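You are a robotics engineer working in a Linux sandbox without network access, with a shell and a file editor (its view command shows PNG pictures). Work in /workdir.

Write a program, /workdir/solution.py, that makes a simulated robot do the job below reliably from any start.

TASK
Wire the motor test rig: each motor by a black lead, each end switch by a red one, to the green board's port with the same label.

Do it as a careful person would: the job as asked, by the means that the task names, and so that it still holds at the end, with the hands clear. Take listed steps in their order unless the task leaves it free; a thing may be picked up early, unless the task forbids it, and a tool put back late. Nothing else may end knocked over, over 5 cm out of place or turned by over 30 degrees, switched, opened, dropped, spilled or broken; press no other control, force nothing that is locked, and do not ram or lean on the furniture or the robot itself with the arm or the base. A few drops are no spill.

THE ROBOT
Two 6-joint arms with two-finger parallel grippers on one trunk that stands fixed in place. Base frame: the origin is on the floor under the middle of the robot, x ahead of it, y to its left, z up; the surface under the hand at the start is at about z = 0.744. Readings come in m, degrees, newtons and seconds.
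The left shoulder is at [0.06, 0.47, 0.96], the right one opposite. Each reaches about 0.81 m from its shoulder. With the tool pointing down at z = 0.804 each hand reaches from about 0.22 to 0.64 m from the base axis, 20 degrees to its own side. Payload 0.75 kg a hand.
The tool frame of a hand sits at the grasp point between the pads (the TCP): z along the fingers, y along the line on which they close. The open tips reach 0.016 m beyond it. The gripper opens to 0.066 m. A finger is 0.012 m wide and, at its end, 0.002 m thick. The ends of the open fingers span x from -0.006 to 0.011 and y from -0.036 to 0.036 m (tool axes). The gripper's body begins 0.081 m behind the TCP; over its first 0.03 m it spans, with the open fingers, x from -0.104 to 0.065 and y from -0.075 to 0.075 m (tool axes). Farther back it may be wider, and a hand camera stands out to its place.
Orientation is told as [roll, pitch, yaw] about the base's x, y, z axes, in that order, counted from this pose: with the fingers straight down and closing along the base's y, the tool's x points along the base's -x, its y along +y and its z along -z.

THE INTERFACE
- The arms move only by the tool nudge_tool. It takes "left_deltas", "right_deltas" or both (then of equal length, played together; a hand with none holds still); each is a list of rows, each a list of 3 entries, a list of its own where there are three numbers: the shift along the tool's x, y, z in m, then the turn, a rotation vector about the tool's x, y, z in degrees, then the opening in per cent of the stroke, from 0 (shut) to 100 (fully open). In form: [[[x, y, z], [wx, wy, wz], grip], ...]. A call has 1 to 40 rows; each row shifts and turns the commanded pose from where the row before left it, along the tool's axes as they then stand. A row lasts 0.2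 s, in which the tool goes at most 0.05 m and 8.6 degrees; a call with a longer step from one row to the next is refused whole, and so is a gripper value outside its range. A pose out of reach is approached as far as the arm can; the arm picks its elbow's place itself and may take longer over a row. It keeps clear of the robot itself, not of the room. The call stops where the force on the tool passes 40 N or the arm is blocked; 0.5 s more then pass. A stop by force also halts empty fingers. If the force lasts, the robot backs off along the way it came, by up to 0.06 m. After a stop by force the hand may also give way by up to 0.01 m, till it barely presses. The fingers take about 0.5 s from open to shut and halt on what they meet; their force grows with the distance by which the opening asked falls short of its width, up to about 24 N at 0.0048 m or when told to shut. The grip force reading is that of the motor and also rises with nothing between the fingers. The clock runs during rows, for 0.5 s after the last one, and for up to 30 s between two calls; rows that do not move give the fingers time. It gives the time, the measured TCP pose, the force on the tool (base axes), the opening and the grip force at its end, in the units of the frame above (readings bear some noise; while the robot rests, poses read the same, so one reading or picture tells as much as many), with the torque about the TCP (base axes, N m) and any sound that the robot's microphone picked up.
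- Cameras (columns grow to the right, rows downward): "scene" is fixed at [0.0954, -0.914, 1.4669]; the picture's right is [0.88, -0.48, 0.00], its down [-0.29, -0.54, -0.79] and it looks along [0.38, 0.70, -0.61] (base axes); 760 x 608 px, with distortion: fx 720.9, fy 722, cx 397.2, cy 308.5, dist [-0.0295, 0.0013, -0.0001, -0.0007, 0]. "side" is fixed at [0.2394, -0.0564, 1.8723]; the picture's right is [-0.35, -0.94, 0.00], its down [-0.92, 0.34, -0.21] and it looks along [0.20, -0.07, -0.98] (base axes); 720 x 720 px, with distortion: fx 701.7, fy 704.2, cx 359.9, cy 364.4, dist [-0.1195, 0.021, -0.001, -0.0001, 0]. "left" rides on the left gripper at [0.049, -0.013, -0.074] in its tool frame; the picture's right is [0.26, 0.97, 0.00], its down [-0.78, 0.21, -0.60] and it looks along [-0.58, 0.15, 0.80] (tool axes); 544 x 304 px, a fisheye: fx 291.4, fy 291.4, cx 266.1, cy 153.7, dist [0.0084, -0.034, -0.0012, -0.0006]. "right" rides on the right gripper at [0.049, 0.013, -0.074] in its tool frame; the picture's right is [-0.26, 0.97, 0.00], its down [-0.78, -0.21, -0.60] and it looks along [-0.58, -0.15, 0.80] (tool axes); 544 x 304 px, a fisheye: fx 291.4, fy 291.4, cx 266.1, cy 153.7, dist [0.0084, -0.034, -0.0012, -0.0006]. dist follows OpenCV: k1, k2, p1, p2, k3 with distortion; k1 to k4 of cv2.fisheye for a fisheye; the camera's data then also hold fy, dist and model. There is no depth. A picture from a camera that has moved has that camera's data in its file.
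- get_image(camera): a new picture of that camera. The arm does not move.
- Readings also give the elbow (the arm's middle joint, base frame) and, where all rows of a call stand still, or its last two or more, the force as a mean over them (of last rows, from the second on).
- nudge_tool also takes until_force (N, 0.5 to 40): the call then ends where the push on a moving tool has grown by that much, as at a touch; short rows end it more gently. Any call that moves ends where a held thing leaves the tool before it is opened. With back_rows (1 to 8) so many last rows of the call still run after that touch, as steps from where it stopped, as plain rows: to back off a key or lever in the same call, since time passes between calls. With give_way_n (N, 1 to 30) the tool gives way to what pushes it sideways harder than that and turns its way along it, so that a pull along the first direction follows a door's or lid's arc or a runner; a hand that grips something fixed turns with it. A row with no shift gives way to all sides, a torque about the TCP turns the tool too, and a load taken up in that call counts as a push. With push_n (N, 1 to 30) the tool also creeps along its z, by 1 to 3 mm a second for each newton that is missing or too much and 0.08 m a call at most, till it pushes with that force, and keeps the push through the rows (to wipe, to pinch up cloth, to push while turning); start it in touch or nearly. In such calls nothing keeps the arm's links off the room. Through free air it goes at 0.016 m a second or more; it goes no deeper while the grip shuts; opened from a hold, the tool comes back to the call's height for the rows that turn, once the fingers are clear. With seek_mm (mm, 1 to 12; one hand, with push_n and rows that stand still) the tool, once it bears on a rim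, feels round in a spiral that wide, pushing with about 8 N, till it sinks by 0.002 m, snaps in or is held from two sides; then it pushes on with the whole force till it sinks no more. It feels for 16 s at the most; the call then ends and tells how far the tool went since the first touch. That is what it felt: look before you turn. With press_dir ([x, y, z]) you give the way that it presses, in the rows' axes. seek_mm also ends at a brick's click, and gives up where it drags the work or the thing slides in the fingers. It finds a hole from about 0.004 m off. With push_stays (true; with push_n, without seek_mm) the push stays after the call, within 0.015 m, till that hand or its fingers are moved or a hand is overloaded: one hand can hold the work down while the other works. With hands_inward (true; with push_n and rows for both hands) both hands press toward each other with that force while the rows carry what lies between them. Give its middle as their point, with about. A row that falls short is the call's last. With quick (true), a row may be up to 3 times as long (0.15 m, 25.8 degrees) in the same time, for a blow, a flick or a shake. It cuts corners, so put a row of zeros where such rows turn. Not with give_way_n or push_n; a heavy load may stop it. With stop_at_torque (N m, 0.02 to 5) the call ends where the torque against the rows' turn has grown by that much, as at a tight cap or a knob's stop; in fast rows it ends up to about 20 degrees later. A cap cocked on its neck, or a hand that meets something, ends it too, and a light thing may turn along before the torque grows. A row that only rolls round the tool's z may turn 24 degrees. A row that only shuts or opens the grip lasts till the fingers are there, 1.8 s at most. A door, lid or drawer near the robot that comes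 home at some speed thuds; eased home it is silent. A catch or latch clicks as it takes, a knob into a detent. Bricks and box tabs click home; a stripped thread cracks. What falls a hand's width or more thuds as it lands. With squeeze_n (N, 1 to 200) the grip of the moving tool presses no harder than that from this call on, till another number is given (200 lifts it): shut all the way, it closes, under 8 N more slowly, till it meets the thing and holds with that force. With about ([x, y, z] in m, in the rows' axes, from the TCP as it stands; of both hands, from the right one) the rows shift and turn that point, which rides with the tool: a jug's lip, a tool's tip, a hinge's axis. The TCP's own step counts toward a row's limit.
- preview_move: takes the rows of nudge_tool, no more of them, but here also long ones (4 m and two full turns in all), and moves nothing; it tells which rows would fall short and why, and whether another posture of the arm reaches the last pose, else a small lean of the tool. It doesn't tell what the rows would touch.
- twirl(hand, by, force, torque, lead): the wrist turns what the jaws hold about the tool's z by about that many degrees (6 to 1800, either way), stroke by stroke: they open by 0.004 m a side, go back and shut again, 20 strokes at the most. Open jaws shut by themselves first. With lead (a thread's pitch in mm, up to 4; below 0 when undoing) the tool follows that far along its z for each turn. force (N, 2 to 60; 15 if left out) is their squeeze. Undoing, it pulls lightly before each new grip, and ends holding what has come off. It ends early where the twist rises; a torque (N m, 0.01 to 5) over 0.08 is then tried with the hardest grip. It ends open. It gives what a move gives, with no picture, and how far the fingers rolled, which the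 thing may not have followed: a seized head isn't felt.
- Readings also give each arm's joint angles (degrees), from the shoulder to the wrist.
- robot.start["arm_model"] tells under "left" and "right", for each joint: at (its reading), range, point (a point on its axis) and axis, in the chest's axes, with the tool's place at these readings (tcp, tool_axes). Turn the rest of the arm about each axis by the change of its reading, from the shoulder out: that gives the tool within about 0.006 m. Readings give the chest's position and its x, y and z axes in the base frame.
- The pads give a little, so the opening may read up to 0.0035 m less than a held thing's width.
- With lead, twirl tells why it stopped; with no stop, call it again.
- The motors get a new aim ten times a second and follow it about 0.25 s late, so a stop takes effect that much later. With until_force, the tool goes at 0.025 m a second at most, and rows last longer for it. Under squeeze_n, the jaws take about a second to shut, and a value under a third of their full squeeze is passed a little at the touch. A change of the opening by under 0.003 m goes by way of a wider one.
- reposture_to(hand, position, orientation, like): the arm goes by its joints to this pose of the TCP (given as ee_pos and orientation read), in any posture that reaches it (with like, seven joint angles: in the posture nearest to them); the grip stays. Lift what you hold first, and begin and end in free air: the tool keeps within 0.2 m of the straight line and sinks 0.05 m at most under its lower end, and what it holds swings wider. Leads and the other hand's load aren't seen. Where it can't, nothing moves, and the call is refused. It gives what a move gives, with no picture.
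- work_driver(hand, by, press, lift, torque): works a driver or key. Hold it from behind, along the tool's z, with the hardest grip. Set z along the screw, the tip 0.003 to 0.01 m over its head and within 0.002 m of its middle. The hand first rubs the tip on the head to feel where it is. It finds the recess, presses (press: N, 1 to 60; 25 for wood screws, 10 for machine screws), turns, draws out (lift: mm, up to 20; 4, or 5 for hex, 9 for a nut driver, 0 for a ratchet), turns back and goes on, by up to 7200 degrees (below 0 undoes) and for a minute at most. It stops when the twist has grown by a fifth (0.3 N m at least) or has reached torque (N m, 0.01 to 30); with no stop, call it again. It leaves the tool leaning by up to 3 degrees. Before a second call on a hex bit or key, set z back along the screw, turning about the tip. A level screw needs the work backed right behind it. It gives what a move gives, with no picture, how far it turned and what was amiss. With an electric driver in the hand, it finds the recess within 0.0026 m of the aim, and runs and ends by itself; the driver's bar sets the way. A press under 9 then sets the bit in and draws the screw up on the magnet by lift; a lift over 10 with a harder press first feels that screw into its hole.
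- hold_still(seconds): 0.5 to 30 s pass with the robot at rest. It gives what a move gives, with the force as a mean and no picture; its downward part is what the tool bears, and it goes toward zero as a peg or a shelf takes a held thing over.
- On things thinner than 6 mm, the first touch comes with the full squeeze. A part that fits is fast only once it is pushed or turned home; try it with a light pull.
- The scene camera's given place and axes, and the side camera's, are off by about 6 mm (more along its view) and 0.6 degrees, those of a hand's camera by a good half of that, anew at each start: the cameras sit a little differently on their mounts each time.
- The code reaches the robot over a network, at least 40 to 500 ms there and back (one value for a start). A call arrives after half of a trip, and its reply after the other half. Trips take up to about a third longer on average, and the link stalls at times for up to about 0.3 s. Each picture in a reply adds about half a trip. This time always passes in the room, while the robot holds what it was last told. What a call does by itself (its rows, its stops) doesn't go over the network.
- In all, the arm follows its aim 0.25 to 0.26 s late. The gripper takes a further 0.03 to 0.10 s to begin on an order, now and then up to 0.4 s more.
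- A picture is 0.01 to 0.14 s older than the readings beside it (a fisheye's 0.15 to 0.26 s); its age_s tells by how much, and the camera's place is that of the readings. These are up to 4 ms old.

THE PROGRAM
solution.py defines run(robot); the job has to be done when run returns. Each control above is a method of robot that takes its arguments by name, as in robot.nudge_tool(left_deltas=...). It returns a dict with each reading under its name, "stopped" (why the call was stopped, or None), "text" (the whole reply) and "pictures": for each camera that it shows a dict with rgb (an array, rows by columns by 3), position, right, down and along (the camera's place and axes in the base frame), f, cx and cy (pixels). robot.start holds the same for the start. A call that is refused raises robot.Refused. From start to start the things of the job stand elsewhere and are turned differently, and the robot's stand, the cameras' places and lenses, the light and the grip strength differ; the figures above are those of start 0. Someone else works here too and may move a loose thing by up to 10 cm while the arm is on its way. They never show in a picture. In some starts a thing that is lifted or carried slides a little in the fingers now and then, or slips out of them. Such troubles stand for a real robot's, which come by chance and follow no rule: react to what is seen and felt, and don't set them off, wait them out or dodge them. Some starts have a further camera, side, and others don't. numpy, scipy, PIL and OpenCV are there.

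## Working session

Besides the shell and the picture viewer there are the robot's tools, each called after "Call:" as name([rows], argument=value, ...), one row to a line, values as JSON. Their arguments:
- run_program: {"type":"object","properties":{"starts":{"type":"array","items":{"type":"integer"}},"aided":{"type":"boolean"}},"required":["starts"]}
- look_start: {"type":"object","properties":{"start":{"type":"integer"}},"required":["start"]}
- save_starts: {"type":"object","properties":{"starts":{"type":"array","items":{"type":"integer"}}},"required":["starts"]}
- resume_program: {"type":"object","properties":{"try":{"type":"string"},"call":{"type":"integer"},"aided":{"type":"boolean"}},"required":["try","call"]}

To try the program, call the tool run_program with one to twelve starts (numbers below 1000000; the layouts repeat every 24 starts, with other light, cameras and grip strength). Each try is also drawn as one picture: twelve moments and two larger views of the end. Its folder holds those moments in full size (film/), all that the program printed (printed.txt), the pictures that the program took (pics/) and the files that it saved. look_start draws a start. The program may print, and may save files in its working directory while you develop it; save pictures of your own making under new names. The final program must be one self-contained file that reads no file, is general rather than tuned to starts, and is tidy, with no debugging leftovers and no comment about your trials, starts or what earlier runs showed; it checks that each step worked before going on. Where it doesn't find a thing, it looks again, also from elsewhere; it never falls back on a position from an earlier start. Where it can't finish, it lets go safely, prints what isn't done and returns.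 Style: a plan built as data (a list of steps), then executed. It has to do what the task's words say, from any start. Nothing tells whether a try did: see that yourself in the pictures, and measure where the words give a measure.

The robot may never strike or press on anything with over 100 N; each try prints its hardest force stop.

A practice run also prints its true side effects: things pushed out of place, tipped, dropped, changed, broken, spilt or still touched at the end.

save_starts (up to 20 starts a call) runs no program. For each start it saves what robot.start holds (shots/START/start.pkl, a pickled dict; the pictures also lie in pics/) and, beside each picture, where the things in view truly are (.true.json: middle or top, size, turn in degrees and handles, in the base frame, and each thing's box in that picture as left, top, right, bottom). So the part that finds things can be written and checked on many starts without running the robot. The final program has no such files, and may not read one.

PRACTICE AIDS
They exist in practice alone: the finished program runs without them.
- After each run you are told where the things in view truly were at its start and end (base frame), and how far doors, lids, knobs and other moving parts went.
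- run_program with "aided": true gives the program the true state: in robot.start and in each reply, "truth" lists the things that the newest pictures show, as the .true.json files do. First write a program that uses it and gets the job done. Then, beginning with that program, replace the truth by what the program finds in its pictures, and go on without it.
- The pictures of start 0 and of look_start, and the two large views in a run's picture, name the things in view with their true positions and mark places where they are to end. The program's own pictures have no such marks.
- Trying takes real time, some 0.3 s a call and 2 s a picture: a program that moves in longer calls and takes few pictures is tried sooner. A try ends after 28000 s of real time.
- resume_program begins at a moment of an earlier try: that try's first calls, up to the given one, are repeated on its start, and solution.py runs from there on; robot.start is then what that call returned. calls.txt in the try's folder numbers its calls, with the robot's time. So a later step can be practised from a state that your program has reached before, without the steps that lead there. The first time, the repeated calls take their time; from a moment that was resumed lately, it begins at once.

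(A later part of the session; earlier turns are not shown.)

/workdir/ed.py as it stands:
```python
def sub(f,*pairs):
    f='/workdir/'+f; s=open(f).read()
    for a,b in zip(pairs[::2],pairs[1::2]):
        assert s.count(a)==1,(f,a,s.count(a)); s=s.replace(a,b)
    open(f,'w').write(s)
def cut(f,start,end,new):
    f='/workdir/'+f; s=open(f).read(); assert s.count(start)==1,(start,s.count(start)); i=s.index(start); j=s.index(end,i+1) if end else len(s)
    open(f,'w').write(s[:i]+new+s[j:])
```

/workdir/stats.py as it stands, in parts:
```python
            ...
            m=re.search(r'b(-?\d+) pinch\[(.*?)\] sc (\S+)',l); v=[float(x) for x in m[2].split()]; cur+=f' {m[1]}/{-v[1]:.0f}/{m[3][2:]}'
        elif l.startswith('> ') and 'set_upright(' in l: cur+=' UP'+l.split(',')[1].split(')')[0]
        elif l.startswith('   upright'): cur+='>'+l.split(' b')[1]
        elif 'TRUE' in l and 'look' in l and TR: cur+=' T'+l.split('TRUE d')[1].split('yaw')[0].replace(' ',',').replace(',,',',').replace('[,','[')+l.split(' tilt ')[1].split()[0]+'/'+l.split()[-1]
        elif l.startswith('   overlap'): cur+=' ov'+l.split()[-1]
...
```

Call:
run_program(starts=[0,1,7,14,17,22], aided=true)

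```text
start 0: the program ran to its end; ended at 2114 s after 1010 calls; force stops 0; side effects: motor lead3 a is still touched; picture: runs/027_start0/film.png
truly, at the start (base frame, m): motor lead middle [0.453, 0.029, 0.744]; motor plug middle [0.409, 0.202, 0.746], turned 13.0 degrees; motor plug middle [0.492, -0.145, 0.745], turned 10.0 degrees; motor lead middle [0.462, -0.369, 0.743]; motor plug middle [0.451, -0.191, 0.745], turned 3.0 degrees; motor plug middle [0.473, -0.547, 0.745], turned 3.0 degrees; motor lead middle [0.59, -0.06, 0.743]; motor plug middle [0.584, 0.118, 0.745], turned 2.0 degrees; motor plug middle [0.597, -0.239, 0.745], turned 2.0 degrees; motor lead middle [0.541, -0.415, 0.744]; motor plug middle [0.535, -0.236, 0.746], turned 2.0 degrees; motor plug middle [0.542, -0.593, 0.745], turned 1.0 degrees; switch lead middle [0.441, 0.094, 0.743]; switch plug middle [0.45, 0.256, 0.745], turned -1.0 degrees; switch plug middle [0.441, -0.068, 0.745], turned 3.0 degrees; switch lead middle [0.548, -0.298, 0.743]
truly, at the end (base frame, m): motor lead middle [0.343, -0.081, 0.834]; motor plug middle [0.296, -0.2, 0.775], turned 90.0 degrees; motor plug middle [0.307, 0.034, 0.809], turned -90.0 degrees; motor lead middle [0.319, -0.276, 0.86]; motor plug middle [0.295, -0.16, 0.774], turned 90.0 degrees; motor plug middle [0.307, -0.395, 0.809], turned -90.0 degrees; motor lead middle [0.328, -0.01, 0.859]; motor plug middle [0.306, 0.105, 0.809], turned 89.0 degrees; motor plug middle [0.296, -0.12, 0.775], turned -91.0 degrees; motor lead middle [0.439, -0.429, 0.818]; motor plug middle [0.589, -0.355, 0.778], turned -61.0 degrees; motor plug middle [0.308, -0.465, 0.81], turned -90.0 degrees; switch lead middle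 [0.371, -0.118, 0.82]; switch plug middle [0.301, -0.038, 0.774], turned 90.0 degrees; switch plug middle [0.366, -0.23, 0.775], turned -91.0 degrees; switch lead middle [0.362, -0.239, 0.83]
~~~~~~~~~~^^^^^^^^^^^^^^^^^^^^^^^^^^^^^^^^^^^^^^^^^^^^
  File "/workdir/dev.py", line 28, in f
    if time.time()-ST['t0']>LIMIT[0] and name!='get_image': raise RuntimeError('watchdog')
                                                            ^^^^^^^^^^^^^^^^^^^^^^^^^^^^^^
RuntimeError: watchdog

filled 11 t=2112 real=2707 cpu=264

start 1: the program ran to its end; ended at 1236 s after 562 calls; force stops 0; side effects: none; picture: runs/027_start1/film.png
truly, at the start (base frame, m): motor lead middle [0.512, -0.136, 0.744]; motor plug middle [0.538, 0.04, 0.745], turned -3.0 degrees; motor plug middle [0.469, -0.309, 0.745], turned -18.0 degrees; motor lead middle [0.561, -0.432, 0.743]; motor plug middle [0.596, -0.261, 0.745], turned -23.0 degrees; motor plug middle [0.564, -0.61, 0.745], turned 6.0 degrees; motor lead middle [0.595, -0.001, 0.743]; motor plug middle [0.66, 0.166, 0.745], turned -22.0 degrees; motor plug middle [0.534, -0.169, 0.745], turned -19.0 degrees; motor lead middle [0.615, -0.495, 0.743]; motor plug middle [0.637, -0.317, 0.745], turned -7.0 degrees; motor plug middle [0.594, -0.672, 0.745], turned -7.0 degrees; switch lead middle [0.532, -0.096, 0.743]; switch plug middle [0.58, 0.057, 0.745], turned -10.0 degrees; switch plug middle [0.47, -0.247, 0.745], turned -18.0 degrees; switch lead middle [0.586, -0.339, 0.743]
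truly, at the end (base frame, m): motor lead middle [0.559, 0.173, 0.745]; motor plug middle [0.599, 0.342, 0.747], turned 0.0 degrees; motor plug middle [0.542, -0.002, 0.745], turned -1.0 degrees; motor lead middle [0.561, -0.432, 0.743]; motor plug middle [0.596, -0.261, 0.745], turned -22.0 degrees; motor plug middle [0.564, -0.61, 0.745], turned 6.0 degrees; motor lead middle [0.577, -0.237, 0.746]; motor plug middle [0.538, -0.41, 0.745], turned 165.0 degrees; motor plug middle [0.601, -0.069, 0.748], turned 157.0 degrees; motor lead middle [0.615, -0.495, 0.743]; motor plug middle [0.637, -0.317, 0.745], turned -7.0 degrees; motor plug middle [0.594, -0.672, 0.745], turned -7.0 degrees; switch lead middle [0.407, -0.171, 0.831]; switch plug middle [0.349, -0.088, 0.773], turned 90.0 degrees; switch plug middle [0.417, -0.28, 0.774], turned -90.0 degrees; switch lead middle [0.411, -0.289, 0.832]
^^^^^^^^^^^^^^^^^^^^^^^^^^^^^^^^^^^^^^^^^^^^^^^^^^^^^^^^^^^^^^
  File "/workdir/dev.py", line 118, in g
    if ST['troubles']>=ST.get('most',99): raise RuntimeError('too many troubles')
                                          ^^^^^^^^^^^^^^^^^^^^^^^^^^^^^^^^^^^^^^^
RuntimeError: too many troubles

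filled 4 t=1234 real=1617 cpu=173

start 7: the program ran to its end; ended at 2016 s after 937 calls; force stops 0; side effects: motor lead2 b is still touched; picture: runs/027_start7/film.png
truly, at the start (base frame, m): motor lead middle [0.49, 0.191, 0.743]; motor plug middle [0.499, 0.369, 0.745], turned -3.0 degrees; motor plug middle [0.48, 0.013, 0.745], turned -3.0 degrees; motor lead middle [0.494, -0.306, 0.743]; motor plug middle [0.515, -0.128, 0.745], turned -7.0 degrees; motor plug middle [0.472, -0.483, 0.745], turned -7.0 degrees; motor lead middle [0.567, 0.015, 0.743]; motor plug middle [0.546, 0.193, 0.745], turned 7.0 degrees; motor plug middle [0.59, -0.162, 0.745], turned 6.0 degrees; motor lead middle [0.562, -0.179, 0.744]; motor plug middle [0.594, -0.004, 0.746], turned -13.0 degrees; motor plug middle [0.537, -0.356, 0.745], turned -8.0 degrees; switch lead middle [0.452, 0.174, 0.743]; switch plug middle [0.455, 0.338, 0.745], turned -1.0 degrees; switch plug middle [0.449, 0.011, 0.745], turned -1.0 degrees; switch lead middle [0.42, -0.172, 0.743]
truly, at the end (base frame, m): motor lead middle [0.336, 0.014, 0.847]; motor plug middle [0.306, 0.134, 0.809], turned 90.0 degrees; motor plug middle [0.295, -0.1, 0.774], turned -90.0 degrees; motor lead middle [0.32, -0.176, 0.859]; motor plug middle [0.296, -0.06, 0.774], turned 89.0 degrees; motor plug middle [0.306, -0.295, 0.809], turned -90.0 degrees; motor lead middle [0.311, 0.099, 0.905]; motor plug middle [0.307, 0.205, 0.809], turned 90.0 degrees; motor plug middle [0.253, -0.016, 0.874], turned -89.0 degrees; motor lead middle [0.495, -0.207, 0.744]; motor plug middle [0.515, -0.384, 0.745], turned -176.0 degrees; motor plug middle [0.461, -0.034, 0.747], turned -177.0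 degrees; switch lead middle [0.372, -0.019, 0.801]; switch plug middle [0.366, -0.13, 0.774], turned 90.0 degrees; switch plug middle [0.3, 0.061, 0.773], turned -90.0 degrees; switch lead middle [0.369, -0.141, 0.813]
~~~~~~~~~~^^^^^^^^^^^^^^^^^^^^^^^^^^^^^^^^^^^^^^^^^^^^
  File "/workdir/dev.py", line 28, in f
    if time.time()-ST['t0']>LIMIT[0] and name!='get_image': raise RuntimeError('watchdog')
                                                            ^^^^^^^^^^^^^^^^^^^^^^^^^^^^^^
RuntimeError: watchdog

filled 9 t=2014 real=2708 cpu=259

start 14: the program ran to its end; ended at 1667 s after 719 calls; force stops 0; side effects: none; picture: runs/027_start14/film.png
truly, at the start (base frame, m): motor lead middle [0.52, 0.126, 0.743]; motor plug middle [0.518, 0.304, 0.745], turned 2.0 degrees; motor plug middle [0.513, -0.051, 0.745], turned -1.0 degrees; motor lead middle [0.5, -0.345, 0.743]; motor plug middle [0.521, -0.168, 0.745], turned -7.0 degrees; motor plug middle [0.479, -0.523, 0.745], turned -7.0 degrees; motor lead middle [0.482, 0.163, 0.745]; motor plug middle [0.421, 0.331, 0.745], turned 16.0 degrees; motor plug middle [0.557, 0.001, 0.746], turned 27.0 degrees; motor lead middle [0.577, -0.339, 0.743]; motor plug middle [0.614, -0.164, 0.745], turned -12.0 degrees; motor plug middle [0.54, -0.513, 0.745], turned -12.0 degrees; switch lead middle [0.462, 0.182, 0.743]; switch plug middle [0.474, 0.345, 0.745], turned -4.0 degrees; switch plug middle [0.45, 0.019, 0.745], turned -4.0 degrees; switch lead middle [0.435, -0.242, 0.743]
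truly, at the end (base frame, m): motor lead middle [0.533, 0.124, 0.743]; motor plug middle [0.578, 0.297, 0.745], turned -18.0 degrees; motor plug middle [0.513, -0.052, 0.745], turned -2.0 degrees; motor lead middle [0.5, -0.345, 0.743]; motor plug middle [0.522, -0.168, 0.745], turned -7.0 degrees; motor plug middle [0.479, -0.523, 0.745], turned -7.0 degrees; motor lead middle [0.584, 0.292, 0.745]; motor plug middle [0.569, 0.117, 0.747], turned -176.0 degrees; motor plug middle [0.581, 0.469, 0.745], turned -177.0 degrees; motor lead middle [0.577, -0.339, 0.743]; motor plug middle [0.614, -0.164, 0.745], turned -12.0 degrees; motor plug middle [0.54, -0.513, 0.745], turned -12.0 degrees; switch lead middle [0.456, -0.197, 0.774]; switch plug middle [0.366, -0.13, 0.774], turned 91.0 degrees; switch plug middle [0.575, -0.217, 0.747], turned 46.0 degrees; switch lead middle [0.374, -0.135, 0.808]
^^^^^^^^^^^^^^^^^^^^^^^^^^^^^^^^^^^^^^^^^^^^^^^^^^^^^^^^^^^^^^
  File "/workdir/dev.py", line 118, in g
    if ST['troubles']>=ST.get('most',99): raise RuntimeError('too many troubles')
                                          ^^^^^^^^^^^^^^^^^^^^^^^^^^^^^^^^^^^^^^^
RuntimeError: too many troubles

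filled 3 t=1667 real=2220 cpu=292

start 17: the program ran to its end; ended at 2038 s after 954 calls; force stops 0; side effects: motor lead2 b is still touched; picture: runs/027_start17/film.png
truly, at the start (base frame, m): motor lead middle [0.612, -0.127, 0.743]; motor plug middle [0.611, 0.052, 0.745], turned 1.0 degrees; motor plug middle [0.614, -0.305, 0.745], turned 1.0 degrees; motor lead middle [0.547, -0.378, 0.744]; motor plug middle [0.505, -0.205, 0.745], turned 13.0 degrees; motor plug middle [0.583, -0.552, 0.745], turned 10.0 degrees; motor lead middle [0.494, 0.019, 0.744]; motor plug middle [0.555, 0.187, 0.745], turned -20.0 degrees; motor plug middle [0.431, -0.148, 0.745], turned -20.0 degrees; motor lead middle [0.508, -0.522, 0.747]; motor plug middle [0.397, -0.388, 0.754], turned 54.0 degrees; motor plug middle [0.561, -0.686, 0.745], turned 5.0 degrees; switch lead middle [0.464, -0.057, 0.743]; switch plug middle [0.484, 0.105, 0.745], turned -7.0 degrees; switch plug middle [0.443, -0.219, 0.745], turned -7.0 degrees; switch lead middle [0.538, -0.335, 0.743]
truly, at the end (base frame, m): motor lead middle [0.612, -0.127, 0.743]; motor plug middle [0.611, 0.052, 0.745], turned 1.0 degrees; motor plug middle [0.614, -0.305, 0.745], turned 1.0 degrees; motor lead middle [0.339, -0.143, 0.84]; motor plug middle [0.306, -0.016, 0.809], turned 89.0 degrees; motor plug middle [0.296, -0.25, 0.775], turned -91.0 degrees; motor lead middle [0.35, -0.06, 0.853]; motor plug middle [0.306, 0.055, 0.809], turned 90.0 degrees; motor plug middle [0.329, -0.172, 0.774], turned -91.0 degrees; motor lead middle [0.321, -0.328, 0.856]; motor plug middle [0.306, -0.445, 0.809], turned 91.0 degrees; motor plug middle [0.295, -0.21, 0.774], turned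 -91.0 degrees; switch lead middle [0.366, -0.17, 0.829]; switch plug middle [0.301, -0.088, 0.774], turned 90.0 degrees; switch plug middle [0.367, -0.28, 0.775], turned -91.0 degrees; switch lead middle [0.361, -0.289, 0.83]
~~~~~~~~~~^^^^^^^^^^^^^^^^^^^^^^^^^^^^^^^^^^^^^^^^^^^^
  File "/workdir/dev.py", line 28, in f
    if time.time()-ST['t0']>LIMIT[0] and name!='get_image': raise RuntimeError('watchdog')
                                                            ^^^^^^^^^^^^^^^^^^^^^^^^^^^^^^
RuntimeError: watchdog

filled 9 t=2038 real=2708 cpu=306

start 22: the program ran to its end; ended at 1509 s after 672 calls; force stops 0; side effects: none; picture: runs/027_start22/film.png
truly, at the start (base frame, m): motor lead middle [0.649, 0.003, 0.743]; motor plug middle [0.676, 0.179, 0.745], turned -14.0 degrees; motor plug middle [0.642, -0.175, 0.745], turned 0.0 degrees; motor lead middle [0.552, -0.362, 0.743]; motor plug middle [0.567, -0.184, 0.745], turned -5.0 degrees; motor plug middle [0.537, -0.54, 0.745], turned -5.0 degrees; motor lead middle [0.62, 0.123, 0.743]; motor plug middle [0.665, 0.296, 0.745], turned -14.0 degrees; motor plug middle [0.575, -0.05, 0.745], turned -15.0 degrees; motor lead middle [0.48, -0.336, 0.744]; motor plug middle [0.508, -0.16, 0.745], turned -10.0 degrees; motor plug middle [0.452, -0.513, 0.745], turned -7.0 degrees; switch lead middle [0.501, 0.097, 0.743]; switch plug middle [0.498, 0.26, 0.745], turned 1.0 degrees; switch plug middle [0.504, -0.067, 0.745], turned 1.0 degrees; switch lead middle [0.481, -0.399, 0.743]
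truly, at the end (base frame, m): motor lead middle [0.579, -0.171, 0.748]; motor plug middle [0.587, -0.001, 0.751], turned 178.0 degrees; motor plug middle [0.547, -0.235, 0.751], turned -157.0 degrees; motor lead middle [0.613, -0.351, 0.744]; motor plug middle [0.598, -0.177, 0.747], turned 16.0 degrees; motor plug middle [0.643, -0.526, 0.745], turned 12.0 degrees; motor lead middle [0.62, 0.123, 0.743]; motor plug middle [0.665, 0.296, 0.745], turned -14.0 degrees; motor plug middle [0.575, -0.05, 0.746], turned -15.0 degrees; motor lead middle [0.498, -0.225, 0.745]; motor plug middle [0.51, -0.05, 0.747], turned -1.0 degrees; motor plug middle [0.494, -0.403, 0.745], turned 0.0 degrees; switch lead middle [0.42, -0.073, 0.821]; switch plug middle [0.417, -0.18, 0.775], turned 90.0 degrees; switch plug middle [0.35, 0.012, 0.772], turned -92.0 degrees; switch lead middle [0.415, -0.186, 0.825]
^^^^^^^^^^^^^^^^^^^^^^^^^^^^^^^^^^^^^^^^^^^^^^^^^^^^^^^^^^^^^^
  File "/workdir/dev.py", line 118, in g
    if ST['troubles']>=ST.get('most',99): raise RuntimeError('too many troubles')
                                          ^^^^^^^^^^^^^^^^^^^^^^^^^^^^^^^^^^^^^^^
RuntimeError: too many troubles

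filled 4 t=1508 real=2007 cpu=190
```

```bash
cd /workdir; python3 - <<'E'
from ed import *
sub('stats.py',"cur+=' T'+l.split('TRUE d')[1].split('yaw')[0].replace(' ',',').replace(',,',',').replace('[,','[')+l.split(' tilt ')[1].split()[0]+'/'+l.split()[-1]",
"cur+=(' T'+l.split(' tilt ')[1].split()[0]+'/'+l.split()[-1])*(max(abs(float(x)) for x in re.findall(r'-?[\\d.]+',l.split('TRUE d')[1].split('yaw')[0]))<20)",
"cur+=' UP'+l.split(',')[1].split(')')[0]","cur+=' UP'+l.split(',')[1].split(')')[0]+'e'*('edge' in l)",
"        elif l.startswith('   upright'): cur+='>'+l.split(' b')[1]\n","")
E
TR=1 python3 stats.py 027_start0 027_start1/ 027_start7
```

```text
== runs/027_start0/log.txt
#30 P5: s047 v8 n12/12 ov1.00 ov1.00 ov-1.00 TOP pick B168,38h-80Gm90t0c0.0 R90 LAY179,-150,157,219
#70 P5: s087 v8 n12/12 ov0.70 ov-1.00 ov1.00 TOP pick B216,-409h-90Gm90t0c0.0 R90 LAY267,-120,201,-484
#108 P5: s125 v8 n12/12 ov0.70 ov0.08 TOP pick B160,215h86Gm70t0c0.5 L-110 LAY223,150,157,514
#145 P5: s162 v8 n12/12 ov-1.00 pick r116,116h-86Gs88t0c1.8 R81 T91/90 79/14/75 T73/69 81/15/67 UP38 T44/41 T11/0 48/11/48 48/11/48 UP38 T10/10 T4/0 42/11/45 42/11/45 T2/2 snap[-3,0,-6]
#214 P4: s231 v8 n11/10 ov-1.00 pick r280,32h69Gs59t0c2.9 R55 60/16/75 62/16/70 UP38 37/16/47 37/16/47 snap[-2,1,-6]
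#270 P11: s287 v8 n10/8 pick r143,-156h-69Gs63t0c0.0 R63 68/17/75 67/17/70 UP38 60/16/37 88/11/40 UP38 31/15/41 17/6/41 snap[1,0,-7]
#333 P10: s350 v8 n9/8 pick r118,197h96Gs63t0c0.0 R63 T89/90 62/16/77 T52/52 63/16/66 UP38 T25/24 T7/0 30/13/39 14/6/41 T15/0 T10/8 50/14/42 2/11/45 UP38 T10/12 T9/0 49/14/38 24/7/41 UP38 T9/11 T7/0 46/14/40 13/6/41 UP38 T7/8 T7/0 47/14/42 13/7/42 UP38 T7/9 T5/0 29/14/41 14/6/41 SWING ! the plug doesn't snap into the port
#453 P10: s470 v8 n9/8 pick r120,198h103Gs63t0c0.0 R63 T89/89 63/16/73 T53/52 65/16/67 UP38 T26/25 T6/0 28/13/39 14/7/42 T16/0 snap[3,-1,-5]
#508 P7: s525 v8 n8/8 pick B161,514h115Gs63t0c0.0 L63 T65/66 64/16/77 T53/54 66/16/75 UP38 T25/26 T15/1 49/14/50 77/16/54 UP38 T15/11 T14/1 47/14/49 47/14/49 UP38 T13/9 T11/1 43/14/50 43/14/50 T9/4 snap[-1,1,-6]
#597 P2: s614 v8 n7/6 pick B254,131h-28Gs63t0c1.8 R58 T90/92 56/16/76 T47/46 57/16/73 UP36 T21/20 T7/0 39/14/51 39/14/51 T5/1 snap[-1,2,-6]
#650 P8: s667 v8 n6/6 pick B148,-364h-87Gs63t0c0.0 R63 T90/90 64/16/78 T54/54 65/16/66 UP34 T29/29 T2/0 32/14/46 32/14/46 T3/0 snap[-3,0,-6]
#702 P1: s719 v8 n5/4 pick B132,2h87Gs63t0c0.9 R68 T85/85 71/18/76 T58/60 70/18/76 UP38 T30/33 T1/1 44/16/50 44/16/50 T1/4 snap[-1,0,-6]
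#756 P6: s773 v8 n4/4 pick B259,295h93Gm57t35c2.6 L-123 LAY157,90,201,457
#789 P6: s806 v8 n4/4 pick B201,454h99Gs63t0c0.0 L63 T77/76 65/16/79 T55/55 68/16/77 UP38 T27/28 T5/1 45/14/46 45/14/46 T3/5 snap[-4,4,-7]
#846 P0: s863 v8 n3/2 pick B170,76h-69Gs74t0c0.8 R74 T90/91 73/16/71 T64/63 75/16/76 UP36 T39/37 T7/1 42/14/51 42/14/51 T5/5 snap[0,-1,-6]
#904 P9: s921 v8 n2/2 pick B202,-485h-111Gs63t0c0.0 R63 T81/81 64/15/79 T52/53 63/15/69 UP22 T41/42 T3/0 24/12/50 24/12/50 T0/0 MISS[2,2,-8] T28/3 51/11/58 51/11/58 UP22 T27/29 T6/0 28/10/49 28/10/49 T4/4 snap[-2,1,-6]
#982 P3: s999 v8 n1/0 pick B263,-176h30Gs63t0c0.0 R63 T87/86 65/15/71 SWING
== runs/027_start7/log.txt
#22 P5: s039 v8 n12/12 pick r125,95h-92Gm70t0c1.4 R-110 LAY201,120,135,-214
#53 P5: s070 v8 n12/12 pick r135,-215h-119Gs63t0c0.0 R63 T73/88 49/15/72 T38/39 49/15/74 UP38 T10/11 T0/0 35/12/52 35/12/51 LAY135,-210,201,124 ! the plug sits badly in the fingers
#103 P5: s135 v15 n11/10 pick r146,-166h-106Gs68t0c1.3 R68 T91/91 68/18/74 T59/58 71/18/74 UP38 T30/30 T0/0 40/15/42 40/15/42 T2/0 snap[0,0,-5]
#168 P4: s185 v8 n11/10 pick r95,67h89Gs81t0c2.2 R62 64/16/66 65/16/67 UP38 27/17/44 27/17/44 53/14/46 60/14/45 UP38 40/14/44 40/14/44 snap[0,0,-5]
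#244 P11: s261 v8 n10/8 pick r90,-179h-111Gs63t-10c3.2 R63 63/12/42 63/12/42 62/12/46 74/6/56 SWING ! the plug sits badly in the fingers
#280 P11: s297 v8 n10/8 pick r136,-157h-111Gs63t0c0.0 R63 63/17/76 61/17/69 UP38 37/15/38 37/15/38 snap[0,-1,-6]
#331 P10: s348 v8 n9/8 pick r197,154h-22Gs63t0c0.0 L63 T89/90 63/14/69 T52/51 60/13/67 UP32e T31/31 T4/0 37/12/58 37/12/58 T2/3 T6/6 39/11/61 T3/4 snap[0,3,-6]
#394 P7: s411 v8 n8/8 ov1.00 pick B175,444h91Gs63t0c0.0 L63 T91/92 64/16/75 T53/54 61/15/75 UP38 T25/26 T4/0 29/14/45 29/14/45 T12/0 snap[2,1,-6]
#447 P2: s464 v8 n7/6 pick B172,11h-75Gs88t0c1.8 R88 T85/78 87/16/67 T85/77 88/17/71 UP36 T59/51 T59/1 85/16/59 90/17/60 UP36 T58/49 T59/1 87/16/62 UP36 T58/52 T59/1 88/17/61 UP36 T58/52 T59/1 88/16/62 UP36 T58/52 T59/1 88/16/64 UP36 T58/52 T59/1 87/16/62 SWING ! the plug doesn't snap into the port
#564 P2: s581 v8 n7/6 pick B141,-16h-75Gs88t0c1.8 R81 T82/85 80/17/76 T69/70 77/17/77 UP38 T41/42 T41/1 76/16/62 UP38 T40/38 T41/1 77/16/62 UP38 T40/39 T28/1 66/15/55 66/15/55 UP38 T27/28 T1/1 36/14/45 36/14/45 T1/0 snap[-1,-4,-7]
#664 P8: s681 v8 n6/6 ov0.16 pick B147,-399h-97Gs63t0c0.0 R63 T90/90 62/17/77 T54/52 60/17/67 UP38 T26/24 T0/1 40/16/39 40/16/39 T2/0 snap[0,0,-4]
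#716 P1: s733 v8 n5/4 pick B191,-38h64Gs63t0c0.0 R63 T90/86 68/16/76 T56/58 71/17/75 UP36 T31/32 T7/1 42/15/56 42/15/56 T5/4 snap[-1,-1,-5]
#769 P6: s786 v8 n4/4 ov1.00 TOP pick B212,-272h-98Gm90t0c0.0 R90 LAY179,-330,135,37
#805 P6: s822 v8 n4/4 pick B222,269h97Gs88t0c1.8 L88 T90/84 88/16/73 T84/78 88/15/74 UP38 T56/50 T10/1 48/12/49 48/12/49 UP38 T10/10 T6/1 44/12/48 44/12/48 T3/4 snap[-1,1,-6]
#879 P0: s896 v8 n3/2 pick B200,100h-61Gs63t0c0.0 L63 T88/88 65/16/79 T54/55 60/16/78 UP38 T26/27 T16/1 54/16/53 54/16/53 UP38 T15/16 T14/1 53/16/53 53/16/53 SWING
```

```bash
cd /workdir; ls; wc -l parts/*.py dev.py; ls runs | tail -20
```

```text
__pycache__
build.sh
core.py
dbg.py
dev.py
ed.py
exp.py
exp2.py
lay.py
lay2.py
layouts.pkl
lean.py
lib.py
off.py
old
parts
pics
rigs.pkl
runs
sets.py
shots
solution.py
st1.pkl
start0
stats.py
sv.py
t1.py
t10.py
t11.py
t12.py
t13.py
t2.py
t3.py
t4.py
t5.py
t6.py
t7.py
t8.py
t9.py
v
   203 parts/p1_base.py
   167 parts/p2_models.py
   261 parts/p3_arm.py
    68 parts/p4_find.py
   270 parts/p5_leads.py
   180 parts/p6_room.py
   703 parts/p7_job.py
   155 dev.py
  2007 total
024_start1
024_start17
024_start22
024_start4
024_start7
025_start0
025_start1
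025_start14
025_start17
025_start22
025_start7
026_start0
026_start22
026_start7
027_start0
027_start1
027_start14
027_start17
027_start22
027_start7
```

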